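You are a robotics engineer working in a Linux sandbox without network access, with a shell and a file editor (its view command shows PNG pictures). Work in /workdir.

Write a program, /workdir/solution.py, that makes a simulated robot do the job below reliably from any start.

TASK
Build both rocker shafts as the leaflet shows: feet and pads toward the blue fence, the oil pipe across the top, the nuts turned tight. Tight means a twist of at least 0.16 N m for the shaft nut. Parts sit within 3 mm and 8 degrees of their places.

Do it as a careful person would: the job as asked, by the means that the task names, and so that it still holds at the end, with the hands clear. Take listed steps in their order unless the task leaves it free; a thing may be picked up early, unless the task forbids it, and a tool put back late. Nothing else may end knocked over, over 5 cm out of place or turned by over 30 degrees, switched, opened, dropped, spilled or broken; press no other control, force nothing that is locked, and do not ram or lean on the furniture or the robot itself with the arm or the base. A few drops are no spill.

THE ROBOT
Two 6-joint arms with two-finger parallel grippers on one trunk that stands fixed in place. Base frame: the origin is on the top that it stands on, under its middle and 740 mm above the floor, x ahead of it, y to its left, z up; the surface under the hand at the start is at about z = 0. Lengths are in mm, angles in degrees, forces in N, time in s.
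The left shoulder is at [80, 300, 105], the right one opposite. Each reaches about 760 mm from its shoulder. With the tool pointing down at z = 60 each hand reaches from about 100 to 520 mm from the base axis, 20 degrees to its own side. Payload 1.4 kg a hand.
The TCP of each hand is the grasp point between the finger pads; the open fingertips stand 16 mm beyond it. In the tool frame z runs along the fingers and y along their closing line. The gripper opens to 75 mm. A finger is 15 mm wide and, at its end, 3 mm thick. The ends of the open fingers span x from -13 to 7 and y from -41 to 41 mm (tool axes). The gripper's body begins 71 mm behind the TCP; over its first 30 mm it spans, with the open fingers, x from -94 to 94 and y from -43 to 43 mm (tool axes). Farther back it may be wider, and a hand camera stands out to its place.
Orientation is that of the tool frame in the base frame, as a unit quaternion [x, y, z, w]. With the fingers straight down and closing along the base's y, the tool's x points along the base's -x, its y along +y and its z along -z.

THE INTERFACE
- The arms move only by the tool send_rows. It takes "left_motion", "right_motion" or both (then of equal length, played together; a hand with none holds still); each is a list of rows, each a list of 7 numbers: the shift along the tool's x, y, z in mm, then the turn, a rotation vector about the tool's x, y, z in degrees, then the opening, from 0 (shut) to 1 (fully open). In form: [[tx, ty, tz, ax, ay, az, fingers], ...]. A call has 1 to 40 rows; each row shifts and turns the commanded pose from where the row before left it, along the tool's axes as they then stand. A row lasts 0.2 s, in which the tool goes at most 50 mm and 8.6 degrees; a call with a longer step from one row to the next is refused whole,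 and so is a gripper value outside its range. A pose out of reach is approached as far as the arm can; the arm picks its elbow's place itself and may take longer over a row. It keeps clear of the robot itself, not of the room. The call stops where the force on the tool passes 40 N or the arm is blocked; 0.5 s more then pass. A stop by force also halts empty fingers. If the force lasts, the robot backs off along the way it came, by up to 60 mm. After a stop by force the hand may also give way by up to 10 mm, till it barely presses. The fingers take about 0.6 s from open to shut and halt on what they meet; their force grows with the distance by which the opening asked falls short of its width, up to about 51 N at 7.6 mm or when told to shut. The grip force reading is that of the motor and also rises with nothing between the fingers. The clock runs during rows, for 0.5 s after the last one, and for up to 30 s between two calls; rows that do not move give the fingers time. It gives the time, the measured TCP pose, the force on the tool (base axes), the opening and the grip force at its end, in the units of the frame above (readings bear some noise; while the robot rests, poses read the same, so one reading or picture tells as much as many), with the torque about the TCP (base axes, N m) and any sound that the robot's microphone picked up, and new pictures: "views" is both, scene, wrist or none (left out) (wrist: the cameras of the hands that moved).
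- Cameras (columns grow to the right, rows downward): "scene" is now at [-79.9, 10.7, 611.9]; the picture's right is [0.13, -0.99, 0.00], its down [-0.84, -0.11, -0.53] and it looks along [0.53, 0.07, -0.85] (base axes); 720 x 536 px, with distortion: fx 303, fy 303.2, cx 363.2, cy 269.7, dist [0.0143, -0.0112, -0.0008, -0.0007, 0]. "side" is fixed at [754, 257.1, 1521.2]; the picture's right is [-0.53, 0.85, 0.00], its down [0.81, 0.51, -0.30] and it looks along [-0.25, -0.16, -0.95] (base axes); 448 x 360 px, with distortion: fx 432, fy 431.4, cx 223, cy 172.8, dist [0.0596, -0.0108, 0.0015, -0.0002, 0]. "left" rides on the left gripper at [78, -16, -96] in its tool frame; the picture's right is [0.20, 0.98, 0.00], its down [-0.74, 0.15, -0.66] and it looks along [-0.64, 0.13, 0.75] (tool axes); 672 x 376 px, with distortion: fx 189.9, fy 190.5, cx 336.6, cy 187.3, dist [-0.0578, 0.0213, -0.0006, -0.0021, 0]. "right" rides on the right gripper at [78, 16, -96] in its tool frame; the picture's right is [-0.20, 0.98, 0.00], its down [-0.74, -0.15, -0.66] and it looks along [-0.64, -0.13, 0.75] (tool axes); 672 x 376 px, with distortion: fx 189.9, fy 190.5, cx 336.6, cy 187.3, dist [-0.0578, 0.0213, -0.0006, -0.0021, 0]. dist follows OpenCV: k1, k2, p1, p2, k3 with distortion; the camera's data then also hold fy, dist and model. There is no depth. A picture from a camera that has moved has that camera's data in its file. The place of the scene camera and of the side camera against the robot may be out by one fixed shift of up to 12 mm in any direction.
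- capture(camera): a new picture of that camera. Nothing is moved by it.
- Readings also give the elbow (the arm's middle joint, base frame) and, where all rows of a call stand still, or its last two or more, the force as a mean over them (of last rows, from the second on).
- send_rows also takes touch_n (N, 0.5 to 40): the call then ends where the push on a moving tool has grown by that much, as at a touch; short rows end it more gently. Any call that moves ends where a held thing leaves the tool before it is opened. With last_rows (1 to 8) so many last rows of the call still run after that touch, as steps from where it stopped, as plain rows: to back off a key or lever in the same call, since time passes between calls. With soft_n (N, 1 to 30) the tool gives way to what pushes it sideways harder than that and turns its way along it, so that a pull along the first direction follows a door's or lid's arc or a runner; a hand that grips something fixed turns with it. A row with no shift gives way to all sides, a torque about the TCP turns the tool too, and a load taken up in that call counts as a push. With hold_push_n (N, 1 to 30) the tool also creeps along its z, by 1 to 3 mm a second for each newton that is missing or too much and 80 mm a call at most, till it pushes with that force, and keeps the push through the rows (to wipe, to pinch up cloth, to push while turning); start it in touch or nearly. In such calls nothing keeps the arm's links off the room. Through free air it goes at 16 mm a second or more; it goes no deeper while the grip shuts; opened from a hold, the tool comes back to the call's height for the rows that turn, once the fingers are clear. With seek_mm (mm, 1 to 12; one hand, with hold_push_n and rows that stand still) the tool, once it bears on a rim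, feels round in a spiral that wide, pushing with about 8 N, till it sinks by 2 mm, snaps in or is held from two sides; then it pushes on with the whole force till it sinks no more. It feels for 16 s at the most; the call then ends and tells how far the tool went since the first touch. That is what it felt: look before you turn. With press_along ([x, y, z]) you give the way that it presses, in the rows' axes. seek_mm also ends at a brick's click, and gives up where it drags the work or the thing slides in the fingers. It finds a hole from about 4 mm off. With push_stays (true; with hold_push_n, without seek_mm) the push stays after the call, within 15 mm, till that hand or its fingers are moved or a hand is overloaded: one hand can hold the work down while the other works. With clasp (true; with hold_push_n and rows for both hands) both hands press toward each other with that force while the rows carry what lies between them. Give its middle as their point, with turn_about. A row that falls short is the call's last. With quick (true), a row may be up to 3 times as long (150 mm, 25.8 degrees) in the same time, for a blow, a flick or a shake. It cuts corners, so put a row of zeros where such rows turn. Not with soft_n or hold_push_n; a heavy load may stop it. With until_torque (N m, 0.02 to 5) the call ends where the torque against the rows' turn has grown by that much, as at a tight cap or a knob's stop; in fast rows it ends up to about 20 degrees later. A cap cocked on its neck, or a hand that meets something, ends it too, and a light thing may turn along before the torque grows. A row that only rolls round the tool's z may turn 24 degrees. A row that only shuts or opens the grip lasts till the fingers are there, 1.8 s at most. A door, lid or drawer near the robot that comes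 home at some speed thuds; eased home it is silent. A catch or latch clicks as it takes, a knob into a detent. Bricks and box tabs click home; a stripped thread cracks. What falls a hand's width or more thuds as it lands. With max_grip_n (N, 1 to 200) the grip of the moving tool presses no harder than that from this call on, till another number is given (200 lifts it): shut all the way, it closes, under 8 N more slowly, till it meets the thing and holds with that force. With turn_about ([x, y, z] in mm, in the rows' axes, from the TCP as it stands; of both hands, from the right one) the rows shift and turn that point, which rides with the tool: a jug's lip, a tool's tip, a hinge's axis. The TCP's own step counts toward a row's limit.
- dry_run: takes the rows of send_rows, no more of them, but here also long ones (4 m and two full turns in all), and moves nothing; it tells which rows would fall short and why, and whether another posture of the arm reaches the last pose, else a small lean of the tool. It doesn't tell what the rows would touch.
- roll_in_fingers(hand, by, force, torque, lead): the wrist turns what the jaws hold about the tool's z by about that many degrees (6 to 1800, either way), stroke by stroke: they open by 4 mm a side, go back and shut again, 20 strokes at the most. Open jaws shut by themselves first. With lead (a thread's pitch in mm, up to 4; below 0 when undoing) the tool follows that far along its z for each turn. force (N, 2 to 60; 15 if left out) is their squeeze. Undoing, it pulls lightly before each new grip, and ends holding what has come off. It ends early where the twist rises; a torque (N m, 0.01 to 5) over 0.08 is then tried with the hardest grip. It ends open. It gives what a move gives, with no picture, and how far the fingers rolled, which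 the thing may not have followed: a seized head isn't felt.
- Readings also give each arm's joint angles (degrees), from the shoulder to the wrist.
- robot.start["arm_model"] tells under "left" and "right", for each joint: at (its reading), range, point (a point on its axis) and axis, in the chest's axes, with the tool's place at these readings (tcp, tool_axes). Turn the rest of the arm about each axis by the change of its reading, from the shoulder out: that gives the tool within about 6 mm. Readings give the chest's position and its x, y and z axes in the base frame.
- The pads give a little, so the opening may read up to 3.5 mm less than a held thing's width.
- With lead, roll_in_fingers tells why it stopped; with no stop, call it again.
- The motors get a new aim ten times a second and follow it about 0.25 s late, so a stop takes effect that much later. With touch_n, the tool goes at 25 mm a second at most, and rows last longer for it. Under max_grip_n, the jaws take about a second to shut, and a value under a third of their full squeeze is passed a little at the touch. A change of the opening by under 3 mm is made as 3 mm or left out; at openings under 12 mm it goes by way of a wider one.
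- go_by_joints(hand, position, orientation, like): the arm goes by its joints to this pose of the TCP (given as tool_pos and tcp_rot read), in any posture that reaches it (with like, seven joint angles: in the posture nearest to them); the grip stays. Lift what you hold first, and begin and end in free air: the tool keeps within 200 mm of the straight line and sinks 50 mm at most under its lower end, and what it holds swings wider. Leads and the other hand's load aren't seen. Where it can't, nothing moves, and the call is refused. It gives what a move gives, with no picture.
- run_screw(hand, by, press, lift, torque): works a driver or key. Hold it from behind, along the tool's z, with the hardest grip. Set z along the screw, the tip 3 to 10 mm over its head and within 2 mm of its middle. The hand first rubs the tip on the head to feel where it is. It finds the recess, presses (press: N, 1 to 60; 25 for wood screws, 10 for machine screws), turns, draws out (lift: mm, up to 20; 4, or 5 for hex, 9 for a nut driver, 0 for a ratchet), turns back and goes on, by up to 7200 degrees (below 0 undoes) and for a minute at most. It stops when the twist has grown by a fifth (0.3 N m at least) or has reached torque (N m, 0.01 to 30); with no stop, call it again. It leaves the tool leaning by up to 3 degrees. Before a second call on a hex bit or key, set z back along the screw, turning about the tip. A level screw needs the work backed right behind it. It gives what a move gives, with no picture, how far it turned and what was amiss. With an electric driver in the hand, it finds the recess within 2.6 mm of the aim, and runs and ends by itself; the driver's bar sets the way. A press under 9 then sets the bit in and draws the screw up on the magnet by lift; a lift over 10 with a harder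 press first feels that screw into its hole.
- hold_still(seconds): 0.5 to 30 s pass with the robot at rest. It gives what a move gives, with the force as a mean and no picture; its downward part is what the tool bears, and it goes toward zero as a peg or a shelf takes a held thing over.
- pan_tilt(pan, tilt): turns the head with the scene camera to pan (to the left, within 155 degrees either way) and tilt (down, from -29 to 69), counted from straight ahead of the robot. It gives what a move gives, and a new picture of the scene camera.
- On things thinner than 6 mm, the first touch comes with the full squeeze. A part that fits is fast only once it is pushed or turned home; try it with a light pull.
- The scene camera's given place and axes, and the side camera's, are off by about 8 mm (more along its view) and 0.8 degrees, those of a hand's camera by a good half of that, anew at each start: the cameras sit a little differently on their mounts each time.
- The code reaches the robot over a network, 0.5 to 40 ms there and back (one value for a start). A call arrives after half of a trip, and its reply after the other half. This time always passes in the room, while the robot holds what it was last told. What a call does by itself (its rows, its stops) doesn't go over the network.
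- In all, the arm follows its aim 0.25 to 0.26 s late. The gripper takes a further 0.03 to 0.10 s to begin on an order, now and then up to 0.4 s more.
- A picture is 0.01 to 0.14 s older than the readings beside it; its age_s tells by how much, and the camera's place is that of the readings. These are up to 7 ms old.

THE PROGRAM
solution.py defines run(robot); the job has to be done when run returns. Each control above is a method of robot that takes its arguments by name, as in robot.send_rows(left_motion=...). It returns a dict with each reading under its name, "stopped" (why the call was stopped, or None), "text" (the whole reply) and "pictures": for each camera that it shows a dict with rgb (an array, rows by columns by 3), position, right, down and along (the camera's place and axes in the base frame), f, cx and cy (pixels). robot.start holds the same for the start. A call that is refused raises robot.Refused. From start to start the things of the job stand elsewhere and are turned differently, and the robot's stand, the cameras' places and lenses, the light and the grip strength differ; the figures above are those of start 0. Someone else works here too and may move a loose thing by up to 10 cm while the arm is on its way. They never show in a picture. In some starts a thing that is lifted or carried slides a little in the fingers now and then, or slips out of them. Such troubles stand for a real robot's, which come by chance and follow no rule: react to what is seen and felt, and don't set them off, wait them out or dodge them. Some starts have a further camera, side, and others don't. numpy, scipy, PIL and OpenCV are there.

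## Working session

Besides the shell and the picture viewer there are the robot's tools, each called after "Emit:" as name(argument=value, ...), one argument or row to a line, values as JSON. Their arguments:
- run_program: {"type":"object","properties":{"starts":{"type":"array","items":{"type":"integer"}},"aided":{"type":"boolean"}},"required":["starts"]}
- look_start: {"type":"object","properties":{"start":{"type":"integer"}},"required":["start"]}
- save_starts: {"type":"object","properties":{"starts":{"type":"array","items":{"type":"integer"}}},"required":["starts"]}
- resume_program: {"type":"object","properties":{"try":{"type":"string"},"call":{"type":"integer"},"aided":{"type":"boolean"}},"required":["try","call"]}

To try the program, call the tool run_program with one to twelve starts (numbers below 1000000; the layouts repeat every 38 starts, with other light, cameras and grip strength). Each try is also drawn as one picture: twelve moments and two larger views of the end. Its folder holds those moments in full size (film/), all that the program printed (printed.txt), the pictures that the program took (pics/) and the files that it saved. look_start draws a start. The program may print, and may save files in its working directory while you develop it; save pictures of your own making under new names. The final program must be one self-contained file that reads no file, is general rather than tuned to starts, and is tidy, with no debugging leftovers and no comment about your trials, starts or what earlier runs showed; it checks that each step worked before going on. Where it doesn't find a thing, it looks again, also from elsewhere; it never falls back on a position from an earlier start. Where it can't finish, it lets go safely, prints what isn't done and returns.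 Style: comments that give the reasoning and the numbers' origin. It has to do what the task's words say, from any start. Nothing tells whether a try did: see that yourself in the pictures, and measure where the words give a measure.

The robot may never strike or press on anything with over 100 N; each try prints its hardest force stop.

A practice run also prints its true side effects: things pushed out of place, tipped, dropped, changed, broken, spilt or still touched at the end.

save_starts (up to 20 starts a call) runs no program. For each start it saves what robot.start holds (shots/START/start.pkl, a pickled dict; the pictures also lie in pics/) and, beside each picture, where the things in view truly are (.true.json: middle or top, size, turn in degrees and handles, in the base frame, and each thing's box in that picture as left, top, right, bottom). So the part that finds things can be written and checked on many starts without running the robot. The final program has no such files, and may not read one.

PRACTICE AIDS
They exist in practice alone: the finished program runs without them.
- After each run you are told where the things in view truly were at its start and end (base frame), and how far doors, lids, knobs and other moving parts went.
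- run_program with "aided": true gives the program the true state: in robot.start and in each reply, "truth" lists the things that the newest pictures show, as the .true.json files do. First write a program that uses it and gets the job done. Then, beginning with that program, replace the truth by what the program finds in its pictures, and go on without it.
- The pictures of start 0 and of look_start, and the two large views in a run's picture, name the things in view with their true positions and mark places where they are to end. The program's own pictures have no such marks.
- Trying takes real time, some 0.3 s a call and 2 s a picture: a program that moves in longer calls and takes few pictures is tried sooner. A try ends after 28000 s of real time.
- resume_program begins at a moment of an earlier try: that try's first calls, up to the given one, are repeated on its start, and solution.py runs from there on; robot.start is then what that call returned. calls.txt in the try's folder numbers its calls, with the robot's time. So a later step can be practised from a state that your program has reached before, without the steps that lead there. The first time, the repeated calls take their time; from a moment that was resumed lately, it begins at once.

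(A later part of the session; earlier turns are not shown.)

```bash
cd /workdir; cat dev/h.py dev/e13.py dev/mk2.sh dev/sim.py dev/t12.py dev/lib.py dev/sh.py dev/calls.py
```

```text
# ---- dev harness
import pickle,time,io
np.set_printoptions(suppress=True,linewidth=200,precision=1)
LOG=[]; CALLS=[]; NOTES=[]; SNAP={}
def note(*a,fit=None):
    s=' '.join('%.2f'%x if isinstance(x,(float,np.floating)) else str(x) for x in a)
    NOTES.append('%4d p%-3d %s'%(CALLS[-1]['n'] if CALLS else 0,len(LOG)-1,s))
    if fit is not None and hasattr(fit.view,'log'):
        l=fit.view.log; l['px']=np.vstack([l.get('px',np.zeros((0,2))),fit.visible(fit.x)[1]]); l['tag']=(l['tag']+' '+str(a[0]).strip())[:28]
def look(self):
    p=self.robot.capture(camera=self.hand)['pictures'][self.hand]
    v=View(p); v.cover_gripper(self.mount,self.gap); v.frame=self.tool@self.mount
    p=dict(p); p['jpg']=cv2.imencode('.webp',p.pop('rgb'),[cv2.IMWRITE_WEBP_QUALITY,101])[1]
    LOG.append(dict(cam=self.hand,h=self.hand,tag='',pic=p,frame=v.frame.copy(),mount=self.mount,gap=self.gap,q=self.q.copy(),n=CALLS[-1]['n'],
       chain=dict(vars(self.chain)),kind=self.kind and self.kind.name,hold=self.hold)); v.log=LOG[-1]
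    return v
Arm.look=look
class Spy:
    def __init__(s,robot,n=0): s.r=robot; s.start=robot.start; s.Refused=robot.Refused; s.n=n
    def __getattr__(s,name):
        def call(**k):
            out=getattr(s.r,name)(**k); s.n+=name!='dry_run'
            CALLS.append(dict(n=s.n,name=name,args=k,out={a:b for a,b in out.items() if a!='pictures'}))
            if out.get('stopped'): note('STOP',out['stopped'])
            if 'scene' in out.get('pictures',{}): LOG.append(dict(cam='scene',tag='scene',pic=out['pictures']['scene'],n=s.n))
            return out
        return call
_send=Arm.send
def send(self,commands,**o):
    try: return _send(self,commands,**o)
    finally: CALLS[-1].update(h=self.hand,cmds=np.array(commands),motors=self.motors.copy(),tool=self.tool)
Arm.send=send
CLS=lambda:{k:v for k,v in globals().items() if isinstance(v,type) and v.__module__==Arm.__module__}
def freeze(o):
    if isinstance(o,Kind): return ('@kind',o.name)
    if isinstance(o,Spy): return ('@robot',)
    if type(o).__name__ in CLS(): return ('@obj',type(o).__name__,id(o),{k:freeze(v) for k,v in vars(o).items()})
    if isinstance(o,list): return [freeze(x) for x in o]
    if isinstance(o,dict): return {k:freeze(v) for k,v in o.items()}
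    return o.copy() if isinstance(o,np.ndarray) else o
def thaw(o,robot,seen):
    if isinstance(o,tuple) and o and isinstance(o[0],str) and o[0][:1]=='@':
        if o[0]=='@kind': return [k for k in KINDS if k.name==o[1]][0]
        if o[0]=='@robot': return robot
        if o[2] not in seen: seen[o[2]]=x=object.__new__(CLS()[o[1]]); vars(x).update({k:thaw(v,robot,seen) for k,v in o[3].items()})
        return seen[o[2]]
    if isinstance(o,list): return [thaw(x,robot,seen) for x in o]
    if isinstance(o,dict): return {k:thaw(v,robot,seen) for k,v in o.items()}
    return o
def snap(job): SNAP[job.robot.n]=freeze(job); note('SNAP',job.robot.n,len(job.work.fitted))
def restore(robot,run,n):
    job=thaw(pickle.load(open('/workdir/runs/%s/log.pkl'%run,'rb'))['snap'][n],Spy(robot,n),{})
    for a in job.arms.values(): a.command=None
    return job
def save(**k):
    pickle.dump(dict(log=LOG,calls=CALLS,snap=SNAP,**k),open('log.pkl','wb')); open('notes.txt','w').write('\n'.join(NOTES)+'\n')
def calibrate(job,arm,n=5):
    F=job.work.fixture; room=job.airspace()
    rng=np.random.default_rng(1); N=8000
    T=pose(attitude(yaw_of(F)+90+rng.uniform(-110,110,N),rng.uniform(0,55,N)),place(F,np.c_[rng.uniform(-300,300,N),rng.uniform(-260,40,N),rng.uniform(80,290,N)]))
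    q=arm.chain.solve(T); ok=leeway(q)>5; T,q=T[ok],q[ok]; C=T@arm.mount
    P=place(inv(C)@F,np.array([[x,y,z] for x in(-120,0,110) for y,z in((-40,10),(31,145),(31,10),(0,80))],float)); u,v=P[...,0]/P[...,2],P[...,1]/P[...,2]
    vis=((P[...,2]>20)&(np.abs(u)<1.6)&(np.abs(v)<0.92)&~((v>-0.05)&(np.abs(u)<0.7))).mean(1)
    ok=(vis>0.65)&(norm(P.mean(1),axis=1)<330)&(place(inv(F),C[:,:3,3])[:,1]<10); q=q[ok]
    q=q[room.clearance(arm.chain,q,finger_balls(75))>45][:120]
    for k in range(n):
        i=np.argmax([np.trace(arm.chain.doubt(x)[:3,:3]) for x in q]) if k else np.argmin(norm((q-np.median(q,0))*JOINT_TRAVEL,axis=1))
        job.use(arm).travel(q[i],room)
        job.work.sight(arm,arm.look(),((6,4000,1.2),(4,2000,0.5),(2.5,1500,0.25),(1.5,1000,0.1)) if k==0 else ((3,1000,1.2),(1.5,600,0.4)))
class Stub:
    big=None
    def is_bare(s,spots): return spots[:,0]>0
def stage0():
    c=lambda k,x,y,yaw,z=0,o=(0,0):Part(k,flat(x-4,y-5,z,yaw)@flat(-o[0],-o[1]))
    return [c(PEDESTAL,134,-130,-16,0,(0,6.2)),c(WASHER,450,-127,0,12),c(INLET,592,-18,168,0,(-8,1)),c(SLEEVE,536,-386,0),c(INLET,264,412,99,0,(-8,1)),c(WASHER,450,-189,0,12),c(PEDESTAL,183,-224,-79,0,(0,6.2)),c(PEDESTAL,553,-175,27,0,(0,6.2)),
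      c(WASHER,450,-251,0,12),c(EXHAUST,99,154,36,0,(-4,1)),c(SLEEVE,372,-162,0),c(EXHAUST,279,248,47,0,(-4,1)),c(WASHER,450,-313,0,12),c(PEDESTAL,282,-332,-14,0,(0,6.2)),c(PIPE,170,-12,139),c(NUT,523,48,-31),c(NUT,470,107,-22)]
def setup(robot):
    job=Job(Spy(robot)); F,sup=find_fixture(View(robot.start['pictures']['scene'])); job.work=Work(F); job.bench=Stub(); job.bench.parts=stage0()
    for h,a in job.arms.items(): a.mount,_=fit_mount(View(robot.start['pictures'][h]),h,75)
    return job
_blocks=Work.blocks
Work.blocks=lambda s:_blocks(s)+[block(s.fixture,-700,-150,200,400,300),block(s.fixture,380,900,300,500,130)]
STEPS=[(k,i) for layer in LAYERS for i,k in enumerate(layer)]
RESUME=None
def run(robot):
    try:
        if RESUME: job=restore(robot,*RESUME)
        else:
            job=setup(robot)
            for a in job.arms.values(): job.park(a)
            for a in job.arms.values(): calibrate(job,a)
        for kind,shaft in STEPS[len(job.work.fitted):]:
            snap(job); job.fit(kind,shaft)
    finally: save()
#!/bin/bash
cat /workdir/src/[a-y]_*.py "$@" > /workdir/solution.py
# kinematic stand-in for the robot: no physics, no pictures
class Sim:
    class Refused(Exception): pass
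    def __init__(s,st):
        s.start=st; s.job=None; s.t=0; s.strokes=0; s.rows=0; s.pics=0; s.gap={h:75. for h in SIDE}
        s.m={h:inverse(h,pose(Rotation.from_quat(st[h+'_tcp_rot']).as_matrix(),st[h+'_tool_pos'])) for h in SIDE}; s.c={h:forward(h,s.m[h]) for h in SIDE}
    def reply(s,stopped=None):
        o=dict(stopped=stopped,clock=s.t,text='',pictures={})
        for h in SIDE:
            T=forward(h,s.m[h]); o.update({h+'_tool_pos':T[:3,3],h+'_tcp_rot':Rotation.from_matrix(T[:3,:3]).as_quat(),h+'_finger_gap':s.gap[h],h+'_wrist_force':[0,0,0],h+'_wrist_torque':[0,0,0.6 if s.strokes>=19 else 0.1]})
        return o
    def go_by_joints(s,hand,position,orientation,like): s.c[hand]=pose(Rotation.from_quat(orientation).as_matrix(),position); s.t+=0.7; return s.reply()
    def send_rows(s,until_torque=None,**k):
        for h in SIDE:
            a=s.job.arms[h]
            for r in k.get(h+'_motion',()):
                assert norm(r[:3])<=50 and norm(r[3:6])<=8.6 and 0<=r[6]<=1,r
                s.c[h]=s.c[h]@nudge(r[:6]); c=inverse(h,s.c[h]); s.m[h]=np.clip(s.m[h],c-a.lag(c,np.ones(6)),c-a.lag(c,-np.ones(6))); s.gap[h]=r[6]*75 if r[6] else a.width-1; s.t+=0.2; s.rows+=1
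        s.t+=0.5
        if until_torque:
            s.strokes=s.strokes%19+1
            if s.strokes==19: return s.reply('torque')
        return s.reply()
    def capture(s,camera): s.pics+=1; return dict(pictures={camera:s.start['pictures'][camera]})
def blind():
    Fit.search=lambda s,*a,**k:s
    def refine(s,*a,**k):
        s.support,s.count=0.8,100
        return s
    Fit.refine=refine
    V=View(start(0)['pictures']['left'])
    def look(s): s.robot.r.pics+=1; V.frame=s.tool@s.mount; return V
    Arm.look=look
    def see_nut(s,work,frame,spread): return shifted(frame,(0,0,5)) if spread>4 else shifted(frame,(0,0,158-frame[2,3])) if s.robot.r.strokes>=19 else frame
    Hand.see_nut=see_nut
exec(open("/workdir/dev/lib.py").read())
for f in ('h','e13','sim'): exec(compile(open(f'/workdir/dev/{f}.py').read(),f+'.py','exec'))
r=Sim(start(0)); job=r.job=setup(r); blind()
try:
    for a in job.arms.values(): job.park(a)
    for a in job.arms.values(): calibrate(job,a)
    for kind,shaft in STEPS:
        job.fit(kind,shaft)
        if kind in(INLET,EXHAUST): print(job.busy.square(job.work,job.work.fitted[-1].frame,job.room(),job.airspace()))
finally: open('notes.txt','w').write('\n'.join(NOTES)); print(r.t,job.robot.n,r.rows,r.pics)
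import glob,pickle,json,sys,time
for _f in sorted(glob.glob('/workdir/src/[a-y]_*.py')): exec(compile(open(_f).read(),_f,'exec'))
sys.path.insert(0,'/workdir/dev')
from mont import mont
from edge import draw
np.set_printoptions(suppress=True,linewidth=170,precision=2)
def start(s): return pickle.load(open(f'/workdir/shots/{s}/start.pkl','rb'))
ALLT=pickle.load(open('/workdir/dev/allt.pkl','rb'))
class FakeRobot:
    Refused=Exception
    def __init__(s,start): s.start=start
def put(arm,pic,lag=None):
    """set an offline arm to the posture at which the picture was taken"""
    v=View(pic); m=inverse(arm.hand,v.frame@inv(nominal_mount(arm.hand))); arm.chain.moved(norm((m-arm.motors)*JOINT_TRAVEL)); arm.motors=m
    arm.play=BACKLASH*np.clip((lag-m)/0.5,-1,1) if lag is not None else 0*m; arm.q=m-arm.play
    v.cover_gripper(arm.mount,arm.gap); v.frame=arm.tool@arm.mount; return v

def unpack(l):
    if 'jpg' in l['pic'] and 'rgb' not in l['pic']: l['pic']['rgb']=cv2.imdecode(l['pic']['jpg'],1)
    return l
def logview(l):
    v=View(unpack(l)['pic'])
    if l['cam']!='scene': v.cover_gripper(l['mount'],l['gap']); v.frame=l['frame']
    return v
def note(*a,fit=None): pass
# show logged pictures: sh.py run "[idx]" cols scale [crop]
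from lib import *
L=pickle.load(open(sys.argv[1]+'/log.pkl','rb'))['log']
if len(sys.argv)<3: print([(i,l['tag']) for i,l in enumerate(L)]); sys.exit()
idx=eval(sys.argv[2]); sc=float(sys.argv[4]); x0,x1,y0,y1=eval(sys.argv[5]) if len(sys.argv)>5 else (0,720,0,536); ims=[]
for i in idx:
    l=L[i]; im=unpack(l)['pic']['rgb']; px=l.get('px',np.zeros((0,2)))
    if l['cam']!='scene': im=im[::-1,::-1]; px=np.array([671,375])-px
    ims.append(draw(im[y0:y1,x0:x1],px-[x0,y0],sc))
mont(ims,int(sys.argv[3]),labels=[f"{i} {L[i]['tag']}" for i in idx])
from lib import *
C=pickle.load(open(sys.argv[1]+'/log.pkl','rb'))['calls']
a,b=(int(sys.argv[2]),int(sys.argv[3])) if len(sys.argv)>2 else (0,9999)
import re
for c in C:
    if not a<=c['n']<=b or c['name']=='capture': continue
    o=c['out']; extra=[l for l in o['text'].split('\n') if not re.match(r'(left_|right_|clock|chest|head)',l)]
    s=f"{c['n']} {c['name'][:4]} t={o['clock']}"
    if 'cmds' in c: s+=f" {c['h'][0]} n={len(c['cmds'])} lag {np.round(c['cmds'][-1]-c['motors'],1)} q {np.round(c['motors']).astype(int)} F {o[c['h']+'_wrist_force']}"
    print(s,' | '.join(extra)[:400])
```

View /workdir/start0/pics/000_scene.png

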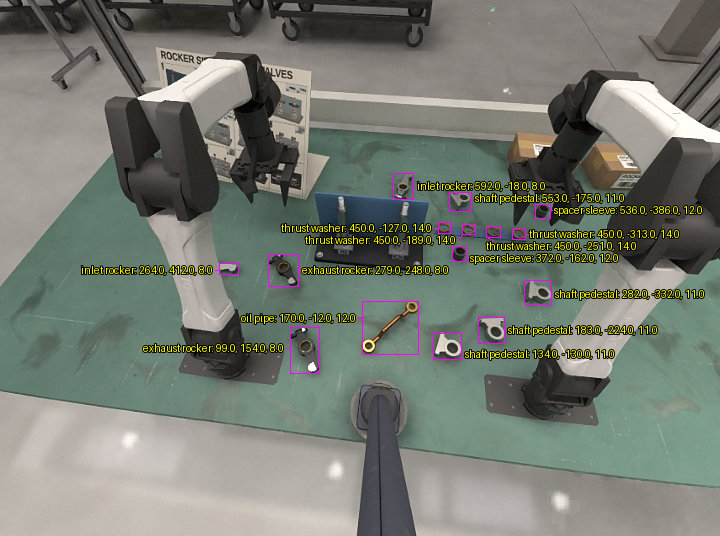

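```bash
cd /workdir; cat dev/t14.py dev/t15.py dev/t11.py dev/mont.py; ls runs; python3 -c "
import pickle
a=pickle.load(open('dev/allt.pkl','rb'));print(type(a),len(a));print(a[0])"; cat runs/020/notes.txt | head -120
```

```text
from lib import *
from multiprocessing import Pool
NAME={'shaft pedestal':PEDESTAL,'thrust washer':WASHER,'inlet rocker':INLET,'exhaust rocker':EXHAUST,'spacer sleeve':SLEEVE,'oil pipe':PIPE,'shaft nut':NUT}
def one(a):
    s,c=a; st=start(s); v=View(st['pictures'][c]); T=[t for t in json.load(open(f'/workdir/shots/{s}/pics/000_{c}.true.json'))['things'] if 'box' in t]
    if c=='scene':
        F,_=find_fixture(v)
        if F is not None: v.cover_blocks(fixture_blocks(F)+shaft_blocks(F,-65)+shaft_blocks(F,65))
        area=(0,750,-650,650); co=4.0
    else:
        m,_=fit_mount(v,c,75); v.frame=v.frame@inv(nominal_mount(c))@m; v.cover_gripper(m,75); e=v.frame[:3,3]; area=(e[0]-100,e[0]+330,e[1]-330,e[1]+330); co=2.0
    t=time.time(); P=find_parts(v,area,co); out=[]
    for p in P:
        k=p.kind; px=v.project(place(p.frame,np.array([[{INLET:-8,EXHAUST:-4}.get(k,0),6.2*(k is PEDESTAL),k.height/2]])))[0]; lab='none'
        for th in T:
            b=np.array(th['box'],float)
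            if b[0]<px[0]<b[2] and b[1]<px[1]<b[3]:
                good=NAME[th['name']] is k and (np.abs(px-(b[:2]+b[2:])/2)<0.2*(b[2:]-b[:2])+1).all() and (k in(WASHER,SLEEVE,NUT) or abs(wrap(yaw_of(p.frame)-th['yaw'],k.period))<14) and (k is not WASHER or p.frame[2,3]>0)
                if lab!='ok': lab='ok' if good else NAME[th['name']].name
        out.append((s,c,k.name,lab,p.features,px,p.frame))
    for th in T:
        b=np.array(th['box'],float); m=(b[:2]+b[2:])/2
        if not any(o[2]==NAME[th['name']].name and o[3]=='ok' and b[0]<o[5][0]<b[2] and b[1]<o[5][1]<b[3] for o in out) and v.shows(np.array([m,b[:2],b[2:]])).all() and pixel_size(v,np.array(th['centre']))<co*0.9: out.append((s,c,NAME[th['name']].name,'missed',[np.random.rand()],m,None))
    return out,time.time()-t
if __name__=='__main__':
    R=Pool(2).map(one,[(s,c) for s in range(38) for c in('scene','left','right')]); print(np.mean([r[1] for r in R]))
    pickle.dump([x for r in R for x in r[0]],open('det.pkl','wb'))
from lib import *
D=pickle.load(open('det.pkl','rb')); M=[d for d in D if d[3]=='missed']; D=[d for d in D if d[3]!='missed']; print('missed',len(M))
for cam in (('scene',),('left','right')):
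  print(cam)
  for k in KINDS:
    for ok in (1,0):
        F=np.array([d[4] for d in D if d[1] in cam and d[2]==k.name and (d[3]=='ok')==ok])
        if len(F): print('%-8s'%k.name[:8],ok,'%4d'%len(F),*[np.percentile(F[:,i],(0,5,50,100) if ok else (0,50,90,100)) for i in(0,1,2)])
B=sorted([d for d in D if d[3]!='ok' and not (d[2]=='nut' and d[4][0]>0.95)],key=lambda d:-d[4][0])[:30]+sorted(M,key=lambda d:d[4][0])[:50]; ims=[]
for d in B:
    im=np.pad(start(d[0])['pictures'][d[1]]['rgb'],((40,40),(40,40),(0,0))); x,y=np.round(d[5]).astype(int)+40; ims.append(cv2.resize(im[y-35:y+35,x-35:x+35],None,fx=2,fy=2))
mont(ims,10,labels=[f'{d[0]}{d[1][0]} {d[2][:3]} {d[4][0]:.2f}' if d[3]!='missed' else f'{d[0]}{d[1][0]} MISS {d[2][:3]}' for d in B])
exec(open("/workdir/dev/lib.py").read())
exec(open('/workdir/dev/h.py').read()); exec(open('/workdir/dev/e13.py').read())
L=pickle.load(open('/workdir/runs/017_start0/log.pkl','rb'))['log'][11]; v=View(L['pic']); v.frame=L['frame']
print(v.on_level([(671-(170+(812-528)/1.6),375-(60+420/1.6))],15))
job=setup(FakeRobot(start(0)))
for kind,shaft in STEPS:
    t=time.time(); seat=job.work.seat(kind,shaft)
    for k in range(3):
        part,arm,tb,hold,goal,drop=job.plan(kind,seat); job.bench.parts.remove(part); job.busy=arm
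        if drop is not None: break
        job.bench.parts.append(Part(kind,goal))
    if kind is NUT: note([(a.hand,w[0],w[1] and w[1].pitch,w[2]) for a in job.arms.values() for w in [widest_swing(a.chain,job.room(),seat)]])
    job.work.add(kind,shaft); note('time',time.time()-t)
print('\n'.join(NOTES))
import sys,pickle,cv2,numpy as np
def mont(ims,cols,out='/workdir/v/m.png',scale=1,labels=None):
    ims=[cv2.resize(np.ascontiguousarray(i),None,fx=scale,fy=scale,interpolation=cv2.INTER_CUBIC if scale>1 else cv2.INTER_AREA) for i in ims]
    H=max(i.shape[0] for i in ims);W=max(i.shape[1] for i in ims)
    rows=(len(ims)+cols-1)//cols; M=np.zeros((rows*H,cols*W,3),np.uint8)
    for k,i in enumerate(ims):
        if i.ndim==2: i=np.dstack([i]*3)
        r,c=divmod(k,cols); M[r*H:r*H+i.shape[0],c*W:c*W+i.shape[1]]=i
        if labels is not None: cv2.putText(M,str(labels[k]),(c*W+4,r*H+16),0,0.55,(255,255,0),1,cv2.LINE_AA)
    cv2.imwrite(out,M[...,::-1])
if __name__=='__main__':
    L=pickle.load(open(sys.argv[1]+'/log.pkl','rb'))['log']; idx=eval(sys.argv[2])
    mont([L[i]['pic']['rgb'][::-1,::-1] if L[i]['cam']!='scene' else L[i]['pic']['rgb'] for i in idx],int(sys.argv[3]),scale=float(sys.argv[4]) if len(sys.argv)>4 else 1,labels=list(idx))
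002_start1
004_start0
005_start0
006_start0
007_start0
008_start0
008_start29
009_start0
009_start1
009_start21
010_start0
011_start0
012_start0
013_start0
014_start0
015_start0
015_start38
016_start0
017_start0
018_start0
019_start0
020_start0
<class 'dict'> 38
[{'name': 'shaft pedestal', 'centre': [134.0, -130.0, 11.0], 'size': [46.0, 46.0, 22.0], 'yaw': -16.0, 'tilt': 0, 'foot_top_z': [0.0, 22.0]}, {'name': 'thrust washer', 'centre': [450.0, -127.0, 14.0], 'size': [32.0, 32.0, 4.0], 'yaw': -90.0, 'tilt': 0, 'foot_top_z': [12.0, 16.0]}, {'name': 'inlet rocker', 'centre': [592.0, -18.0, 8.0], 'size': [104.0, 38.0, 16.0], 'yaw': 168.0, 'tilt': 0, 'foot_top_z': [0.0, 16.0], 'box': [81, 179, 123, 225]}, {'name': 'spacer sleeve', 'centre': [536.0, -386.0, 12.0], 'size': [28.0, 28.0, 24.0], 'yaw': -102.0, 'tilt': 0, 'foot_top_z': [0.0, 24.0]}, {'name': 'inlet rocker', 'centre': [264.0, 412.0, 8.0], 'size': [104.0, 38.0, 16.0], 'yaw': 99.0, 'tilt': 0, 'foot_top_z': [0.0, 16.0], 'box': [441, -47, 593, 35]}, {'name': 'thrust washer', 'centre': [450.0, -189.0, 14.0], 'size': [32.0, 32.0, 4.0], 'yaw': -90.0, 'tilt': 0, 'foot_top_z': [12.0, 16.0]}, {'name': 'shaft pedestal', 'centre': [183.0, -224.0, 11.0], 'size': [46.0, 46.0, 22.0], 'yaw': -79.0, 'tilt': 0, 'foot_top_z': [0.0, 22.0]}, {'name': 'shaft pedestal', 'centre': [553.0, -175.0, 11.0], 'size': [46.0, 46.0, 22.0], 'yaw': 27.0, 'tilt': 0, 'foot_top_z': [0.0, 22.0], 'box': [-328, 144, -65, 179]}, {'name': 'thrust washer', 'centre': [450.0, -251.0, 14.0], 'size': [32.0, 32.0, 4.0], 'yaw': -90.0, 'tilt': 0, 'foot_top_z': [12.0, 16.0]}, {'name': 'exhaust rocker', 'centre': [99.0, 154.0, 8.0], 'size': [96.0, 38.0, 16.0], 'yaw': 36.0, 'tilt': 0, 'foot_top_z': [0.0, 16.0]}, {'name': 'spacer sleeve', 'centre': [372.0, -162.0, 12.0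], 'size': [28.0, 28.0, 24.0], 'yaw': 86.0, 'tilt': 0, 'foot_top_z': [0.0, 24.0]}, {'name': 'exhaust rocker', 'centre': [279.0, 248.0, 8.0], 'size': [96.0, 38.0, 16.0], 'yaw': 47.0, 'tilt': 0, 'foot_top_z': [0.0, 16.0], 'box': [262, -109, 357, 36]}, {'name': 'thrust washer', 'centre': [450.0, -313.0, 14.0], 'size': [32.0, 32.0, 4.0], 'yaw': -90.0, 'tilt': 0, 'foot_top_z': [12.0, 16.0]}, {'name': 'shaft pedestal', 'centre': [282.0, -332.0, 11.0], 'size': [46.0, 46.0, 22.0], 'yaw': -14.0, 'tilt': 0, 'foot_top_z': [0.0, 22.0]}, {'name': 'oil pipe', 'centre': [170.0, -12.0, 12.0], 'size': [158.0, 28.0, 24.0], 'yaw': 139.0, 'tilt': 0, 'foot_top_z': [0.0, 25.0]}, {'name': 'shaft nut', 'centre': [523.0, 48.0, 8.0], 'size': [23.0, 23.0, 15.0], 'yaw': -61.0, 'tilt': 0, 'foot_top_z': [0.0, 15.0], 'box': [121, 163, 149, 182]}]cat: runs/020/notes.txt: No such file or directory
```

```bash
cd /workdir; head -150 runs/020_start0/notes.txt | cut -c1-170; cd dev; python3 sh.py ../runs/009_start21
```

```text
   7 p0     fixture [ 3.8  0.1 -1.7 -3.  -0.4 -2. ] 0.78 347
   9 p1     fixture [ 1.   1.  -1.7  0.3 -0.4  0.1] 0.79 319
  11 p2     fixture [ 1.1  1.3 -0.9 -0.1 -0.3 -0.3] 0.74 391
  13 p3     fixture [ 0.2  1.3 -0.2 -0.2 -0.1  0.2] 0.70 267
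  15 p4     fixture [ 0.2  0.2  0.3 -0.4  0.2  0. ] 0.75 331
  19 p5     fixture [ 0.7  8.3 -6.2 -0.3 -2.3 -7.6] 0.79 378
  21 p6     fixture [-1.6  1.1  0.7 -0.6 -0.6  0.5] 0.72 285
  23 p7     fixture [ 0.4 -0.5  0.   0.2 -0.1  0.2] 0.77 337
  25 p8     fixture [ 1.3  0.3 -1.2 -0.4  0.  -0.2] 0.77 354
  27 p9     fixture [-0.5  0.5 -0.1  0.   0.1  0.2] 0.72 286
  27 p9   SNAP 27 0
  27 p9   plan pedestal direct 0.02 ideal 18.98
  27 p9     chosen 12.37 left [ 128.3 -141. ] pitch 5 heading -0.00 to [378.9 435.4] -79.94 drop None
  32 p10    see pedestal [ 0.   0.1  0.4 -0.  -0.  -0.   0.2 -0.7  1.2] 0.70
  34 p11    see pedestal [ 0.   0.   0.4 -0.   0.  -0.   0.   0.1 -0.1] 0.60
  35 p11    grasp off [ 1.   0.3 -0.8 -0.2  0.3  0.1] gap 45.50
  37 p12    load [ 0.7 -0.1 -0.6 -0.   0.3  0.1] 0.65 wide [ 1.  -0.1 -0.9 -0.1  0.3  0.1] 0.65
  39 p13    load [-0.2  0.   0.  -0.  -0.2 -0.1] 0.62 wide [-0.4 -0.   0.1 -0.  -0.2 -0.1] 0.62
  40 p13    set down [ 0.8 -2.2  1.4 -0.2 -0.2 -0. ]
  43 p13  plan pedestal direct 19.98 ideal 18.98
  43 p13    chosen 19.98 left [376.8 434.2] pitch 25 heading 90.00 to [351.7 113.1] -89.17 drop 42.10
  46 p14    see pedestal [ 1.4 -0.3  1.9  0.2  0.3 -0.1  1.3 -0.6  0. ] 0.71
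  49 p15    see pedestal [-0.2 -0.1 -0.1 -0.  -0.   0.  -0.3 -0.2 -0.2] 0.73
  50 p15    grasp off [-0.8 -0.6 -1.3 -0.   0.2 -0.2] gap 33.00
  52 p16    load [ 0.4  0.  -0.  -0.  -0.1  1.4] 0.73 wide [ 0.7  0.  -0.2  0.  -0.2  1.8] 0.74
  54 p17    load [ 0.  -0.   0.  -0.   0.1  0.3] 0.73 wide [ 0.2 -0.  -0.1 -0.1  0.2  0.6] 0.73
  54 p17    fixture [-0.7 -0.7 -0.3  0.1 -0.2 -0. ] 0.72 281
  60 p18    load [-0.1 -0.  -0.1  0.   0.   0.1] 0.76 wide [-0.3 -0.   0.   0.1  0.1  0.2] 0.76
  60 p18    fixture [ 0.2  0.3  0.9 -0.1  0.1 -0.2] 0.71 283
  65 p18    entry [ -1.    0.5 126.6  -0.1  -0.    0.2] [ 4.2 -3.9  2.6]
  66 p18    down 104.34 [ -0.7   0.6 105.8   0.1  -0.2   0.3] [ 5.  -2.8  2.3]
  67 p18    down 82.10 [-0.7  0.2 82.9 -0.2  0.1  0.3] [1.  0.3 6. ]
  71 p19    fixture [-0.3  0.1  0.4  0.  -0.1 -0. ] 0.73 279
  71 p19    seated pedestal [ 0.1 -0.1  0.2 -0.1] 0.73 73
  71 p19  SNAP 71 1
  71 p19  plan pedestal direct 17.98 ideal 18.48
  71 p19    chosen 17.98 right [ 276.5 -343. ] pitch 35 heading 90.00 to [353.6 -16.9] -89.17 drop 34.10
  76 p20    see pedestal [ 0.8  0.2  1.  -0.1  0.  -0.   0.8  1.2  0.8] 0.73
  79 p21    see pedestal [ 0.   0.2 -0.   0.1 -0.1 -0.   0.4  0.4  0.2] 0.74
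  80 p21    grasp off [-0.5 -0.1 -0.9  0.4 -0.2  0.2] gap 33.00
  82 p22    load [ 0.5  0.2  0.   0.  -0.4 -1. ] 0.80 wide [ 0.9  0.1 -0.1  0.1 -0.5 -1.3] 0.80
  84 p23    load [-0.   0.2 -0.   0.1  1.3 -0.8] 0.73 wide [-0.5  0.3  0.1  0.3  2.  -1.1] 0.74
  84 p23    fixture [ 0.1  1.1  0.6 -0.  -0.  -0. ] 0.71 225
  89 p24    load [-0.6  0.1  0.3  0.  -0.7 -0.3] 0.77 wide [-1.7  0.2  0.6  0.1 -0.6 -0.7] 0.77
  89 p24    fixture [-0.6 -1.2  0.9  0.3  0.   0.2] 0.72 217
  94 p24    entry [ -1.9  -0.2 124.5   0.2  -0.4   0.2] [1.  0.7 2.1]
  95 p24    down 99.29 [ 0.   1.6 98.7  0.2 -0.3 -0.3] [4.1 5.6 0.4]
  96 p24    down 74.10 [-0.5  1.4 75.7  0.4  0.2 -0.1] [-1.9  2.   5.7]
 100 p25    fixture [ 0.1  0.4  0.2 -0.1  0.  -0. ] 0.70 210
 100 p25    seated pedestal [-0.1 -0.2  0.4 -0. ] 0.80 52
 100 p25  SNAP 100 2
 100 p25  plan washer direct 21.98 ideal 21.50
 100 p25    chosen 21.98 right [ 446. -132.] pitch 40 heading -0.00 to [351.7 113.1] 30.83 drop 16.10
 103 p26    see washer [-0.4 -0.1 -0.6  0.  -0.  -0.   2.5  2.7  0. ] 0.87
 105 p27    see washer [ 0.3  0.2 -0.1 -0.  -0.   0.   1.  -0.5  0. ] 0.87
 106 p27    grasp off [ 0.5 -0.1 -1.1 -0.1 -0.1  0.1] gap 30.70
 108 p28    load [ 0.5  0.1  0.2  0.1  0.8 -0. ] 0.85 wide [ 1.5  0.1 -0.2  0.3  0.9 -0.1] 0.85
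 110 p29    load [ 0.2  0.1 -0.   0.   0.6 -0. ] 0.84 wide [-0.3 -0.   1.5  0.8 12.4 -3.4] 0.84
 110 p29    fixture [-0.2  1.3 -0.3 -0.   0.1 -0.1] 0.63 154
 114 p30    load [ 0.1  0.   0.1  0.   0.5 -0. ] 0.79 wide [-1.9 -0.  -2.5  0.7 12.9 -2.9] 0.87
 114 p30    fixture [ 0.3 -0.5  0.6 -0.   0.  -0. ] 0.67 176
 116 p30    entry [  0.7   3.2 131.8   0.3  -0.7   0.2] [4.6 6.2 2.3]
 117 p30    down 104.94 [  2.1   0.4 107.1   0.3  -0.6  -0.1] [1.4 1.3 3.1]
 118 p30    down 78.10 [ 1.9  0.6 79.7  0.4 -0.5 -0.1] [0.1 0.2 2.7]
 122 p31    fixture [-0.5 -0.4 -0.4  0.1 -0.1 -0.1] 0.63 159
 122 p31    seated washer [ 0.1  0.   0.1 -0. ] 0.90 8
 122 p31  SNAP 122 3
 122 p31  plan washer direct 21.98 ideal 20.98
 122 p31    chosen 21.98 right [ 446. -194.] pitch 30 heading -0.00 to [353.6 -16.9] 15.83 drop 28.10
 125 p32    see washer [-0.1 -0.1 -0.2  0.  -0.  -0.   0.5  3.7  0. ] 0.89
 128 p33    see washer [ 0.1  0.1 -0.1  0.   0.  -0.   0.5 -0.6  0. ] 0.87
 129 p33    grasp off [-0.6  0.5 -0.4  0.1 -0.1  0. ] gap 30.70
 131 p34    load [ 0.4  0.1 -0.   0.   0.  -0. ] 0.84 wide [ 1.5  0.  -0.6  0.2 -0.3  0. ] 0.85
 133 p35    load [ 0.2  0.  -0.2  0.   0.8 -0. ] 0.85 wide [ 1.3 -0.  -1.2  0.3  3.  -0.3] 0.85
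 133 p35    fixture [-0.1  0.6 -0.2  0.  -0.   0.2] 0.76 257
 139 p36    load [-0.2  0.   0.6  0.  -1.9  0. ] 0.79 wide [ 0.1  0.   0.6  0.1 -3.4  0.1] 0.79
 139 p36    fixture [ 0.2  0.1  0.3  0.  -0.  -0.1] 0.76 273
 142 p36    entry [ -0.5   2.9 129.9   0.2  -0.6   0.5] [5.  4.5 2.8]
 143 p36    down 110.02 [  0.6   0.7 109.3   0.1  -0.3   0.2] [0.9 1.1 2.9]
 144 p36    down 90.10 [ 0.8  0.5 91.9  0.3 -0.2  0.1] [-0.4  1.   2.6]
 148 p37    fixture [-0.1 -0.2 -0.1 -0.  -0.   0.2] 0.76 260
 148 p37    seated washer [-0.3 -0.7 -0.7 -0. ] 0.89 20
 148 p37  SNAP 148 4
 148 p37  plan inlet rocker direct 15.25 ideal 20.48
 148 p37    chosen 15.25 left [259.7 415.1] pitch 35 heading 25.00 to [351.7 113.1] -89.17 drop 24.10
 153 p38    see inlet rocker [ 1.3 -0.5  0.9  0.1  0.2 -0.   4.  10.3  1.2] 0.76
 159 p39    see inlet rocker [ 0.2 -0.   0.3  0.   0.1 -0.  -0.1 -0.2  0.5] 0.65
 160 p39    grasp off [-0.3 -0.5 -0.5  0.7 -0.   0.2] gap 33.30
 162 p40    load [ 0.6 -0.3 -0.4  0.2 -0.6 -1.6] 0.73 wide [ 1.1 -0.2 -0.6  0.4 -0.9 -1.9] 0.72
 164 p41    load [ 0.1 -0.1  0.1  0.1 -0.1 -0. ] 0.69 wide [-0.  -0.1  0.2  0.2 -0.2 -0. ] 0.69
 164 p41    fixture [-1.2 -0.3  0.2 -0.2 -0.2  0. ] 0.77 239
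 170 p42    load [-0.2 -0.   0.1  0.1  0.1  0.1] 0.68 wide [-1.5 -0.1  0.3 -0.  -0.4 -1.4] 0.66
 170 p42    fixture [ 0.2 -0.6  0.6  0.   0.1 -0. ] 0.77 245
 175 p42    entry [ -2.    1.2 124.   -0.7   0.    0.4] [ 4.2 -3.7  1.1]
 176 p42    down 107.04 [ -0.3   0.2 105.7   0.1  -0.1  -0.2] [ 4.2 -1.6 -0.6]
 177 p42    down 90.10 [-0.4 -0.1 89.8 -0.1  0.5 -0.3] [0.6 0.7 1.9]
 181 p43    fixture [-0.2 -0.5  0.4 -0.1 -0.2 -0.1] 0.73 278
 181 p43    seated inlet rocker [ 0.2 -0.4 -0.1  4.2] 0.80 47
 184 p44    fixture [-0.4 -0.1  0.6 -0.2  0.1  0. ] 0.76 286
 190 p44    square 55.00 [ 3.6  1.7  0.2 -0.3  1.   0.6] [-5.3  3.2 -0.9]
 192 p45    fixture [-0.3  0.3  0.  -0.1  0.1  0.1] 0.75 287
 192 p45    seated inlet rocker [ 0.  -0.1  0.3 -7.2] 0.65 46
 195 p46    fixture [ 0.2 -0.3 -0.1  0.   0.   0. ] 0.75 290
 197 p46    square 55.00 [4.6 0.6 1.1 0.2 1.2 0.9] [-5.2  2.6 -0.2]
 199 p47    fixture [-0.1  0.1  0.1 -0.1 -0.  -0. ] 0.75 289
 199 p47    seated inlet rocker [ 0.2 -0.2  0.4 -8.2] 0.67 45
 202 p48    fixture [-0.1 -0.  -0.1  0.   0.  -0. ] 0.75 289
 204 p48    square 55.00 [6.1 0.8 3.1 0.1 1.4 0.7] [-3.7  2.6 -2.7]
 205 p48  SNAP 205 5
 205 p48  plan exhaust rocker direct 14.43 ideal 22.98
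 205 p48    chosen 14.43 left [278.5 245.2] pitch 30 heading 12.50 to [353.6 -16.9] -89.17 drop 48.10
 208 p49    see exhaust rocker [ 0.1 -0.1  0.3  0.   0.  -0.  -2.3  5.9  0.8] 0.83
 210 p50    see exhaust rocker [ 0.   0.   0.1  0.   0.  -0.  -0.1 -0.1  0.3] 0.74
 211 p50    grasp off [-1.1  0.3 -1.1  0.1  0.1  0.2] gap 32.50
 213 p51    load [ 0.3 -0.1  0.1  0.1 -0.3 -0.2] 0.73 wide [ 0.5 -0.1 -0.   0.3 -0.4 -0.2] 0.73
 215 p52    load [0.1 0.1 0.  0.  0.3 0.6] 0.74 wide [0.1 0.1 0.  0.  0.3 0.7] 0.74
 215 p52    fixture [-0.1 -0.8  0.5  0.  -0.  -0.1] 0.67 123
 217 p53    load [-0.3  0.  -0.   0.  -0.2 -0.5] 0.69 wide [-0.8  0.   0.2  0.3 -0.1 -0.4] 0.69
 217 p53    fixture [ 0.2 -0.8  0.9  0.  -0.1 -0. ] 0.72 128
 222 p53    entry [ -2.1   2.5 122.1  -0.6   0.4   0.4] [ 4.2 -5.6  1.4]
 223 p53    down 114.10 [ -0.1   0.4 111.    0.    0.2   0. ] [ 5.8 -4.6  0.5]
 227 p54    fixture [-0.4  0.4  0.  -0.1 -0.  -0.1] 0.61 147
 227 p54    seated exhaust rocker [-0.2 -0.2 -0.2 -0.5] 0.72 57
 227 p54  SNAP 227 6
 227 p54  plan sleeve direct 29.00 ideal 29.50
 227 p54    chosen 29.00 left [ 368. -167.] pitch 30 heading -0.00 to [351.7 113.1] -29.17 drop 0.00
 230 p55    see sleeve [-0.6 -0.1 -1.   0.  -0.1 -0.  -1.   3.7  0. ] 0.85
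 235 p56    see sleeve [-0.3  0.  -0.8  0.  -0.  -0.   0.6 -0.5  0. ] 0.83
 239 p56    grasp off [ 0.5  0.4 -0.8 -0.1  0.3 -0.2] gap 26.80
 241 p57    load [ 0.5 -0.   1.1 -0.   1.9  0. ] 0.86 wide [ 0.9 -0.   0.9 -0.1  2.4  0.1] 0.86
 243 p58    load [ 0.3 -0.1 -0.  -0.   0.6  0. ] 0.84 wide [ 0.7 -0.1 -0.2 -0.1  0.9  0. ] 0.84
 243 p58    fixture [ 0.1 -0.  -0.6 -0.1 -0.1 -0. ] 0.75 240
 247 p59    load [-0.1 -0.   0.1  0.   0.4 -0. ] 0.79 wide [-0.6 -0.   0.3  0.1  1.1 -0. ] 0.79
 247 p59    fixture [ 0.2 -0.6 -0.2 -0.   0.   0.1] 0.75 237
 249 p59    entry [  0.2  -0.1 132.3   0.   -0.8  -0.2] [ 2.  -2.5  5.4]
 250 p59    down 107.13 [  0.5  -0.3 102.8  -0.1   0.3  -0.3] [ 0.4 -1.   2.7]
 251 p59    down 82.00 [ 0.8  0.1 82.  -0.1 -0.1  0.1] [0.  0.5 4.5]
 255 p60    fixture [-0.1 -0.1 -0.8  0.  -0.   0. ] 0.74 229
 255 p60    seated sleeve [-0.4 -0.  -0.2 -0. ] 0.63 29
 255 p60  SNAP 255 7
 255 p60  plan sleeve direct 28.00 ideal 28.00
 255 p60    chosen 28.00 right [ 532. -391.] pitch 30 heading -0.00 to [353.6 -16.9] 15.83 drop 0.00
 260 p61    see sleeve [ 0.1 -0.1  0.1 -0.   0.   0.   3.4  3.3 -0. ] 0.81
 266 p62    see sleeve [ 0.5  0.   0.4 -0.   0.   0.   0.5 -0.1  0. ] 0.84
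 268 p62    grasp off [-0.9 -0.  -1.6  0.  -0.2  0.1] gap 26.50
 270 p63    load [-0.2  0.2  0.1  0.1  1.8 -0. ] 0.86 wide [-0.5  0.2  0.2  0.2  2.5 -0.2] 0.86
 272 p64    load [-0.2  0.   0.1  0.   0.2 -0. ] 0.86 wide [-0.5  0.1  0.2  0.2  0.5 -0. ] 0.86
 272 p64    fixture [ 0.4  0.6 -0.1  0.   0.  -0.1] 0.73 205
 276 p65    load [-0.3 -0.   0.3 -0.   0.7  0. ] 0.78 wide [-1.4  0.   0.7 -0.   1.3  0. ] 0.77
 276 p65    fixture [-1.  -1.4  0.4  0.2 -0.   0.3] 0.75 201
[(0, 'fix'), (1, 'fix'), (2, 'fix'), (3, 'fix'), (4, 'fix'), (5, 'fix'), (6, 'fix'), (7, 'fix'), (8, 'fix'), (9, 'fix'), (10, 'fix'), (11, 'fix'), (12, 'fix'), (13, 'fix'), (14, 'fix'), (15, 'fix'), (16, 'fix'), (17, 'fix'), (18, 'fix'), (19, 'fix'), (20, 'fix'), (21, 'fix'), (22, 'fix'), (23, 'fix'), (24, 'fix'), (25, 'fix'), (26, 'fix'), (27, 'fix'), (28, 'mast'), (29, 'base'), (30, 'fix'), (31, 'fix'), (32, 'fix'), (33, 'fix'), (34, 'fix'), (35, 'fix'), (36, 'fix'), (37, 'fix'), (38, 'fix'), (39, 'fix'), (40, 'fix'), (41, 'fix'), (42, 'fix'), (43, 'fix'), (44, 'fix'), (45, 'fix'), (46, 'fix'), (47, 'fix'), (48, 'fix'), (49, 'fix'), (50, 'fix'), (51, 'fix'), (52, 'fix'), (53, 'fix'), (54, 'fix'), (55, 'fix'), (56, 'fix'), (57, 'fix'), (58, 'mast'), (59, 'base'), (60, 'scene'), (61, 'scene'), (62, 'scene')]
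```

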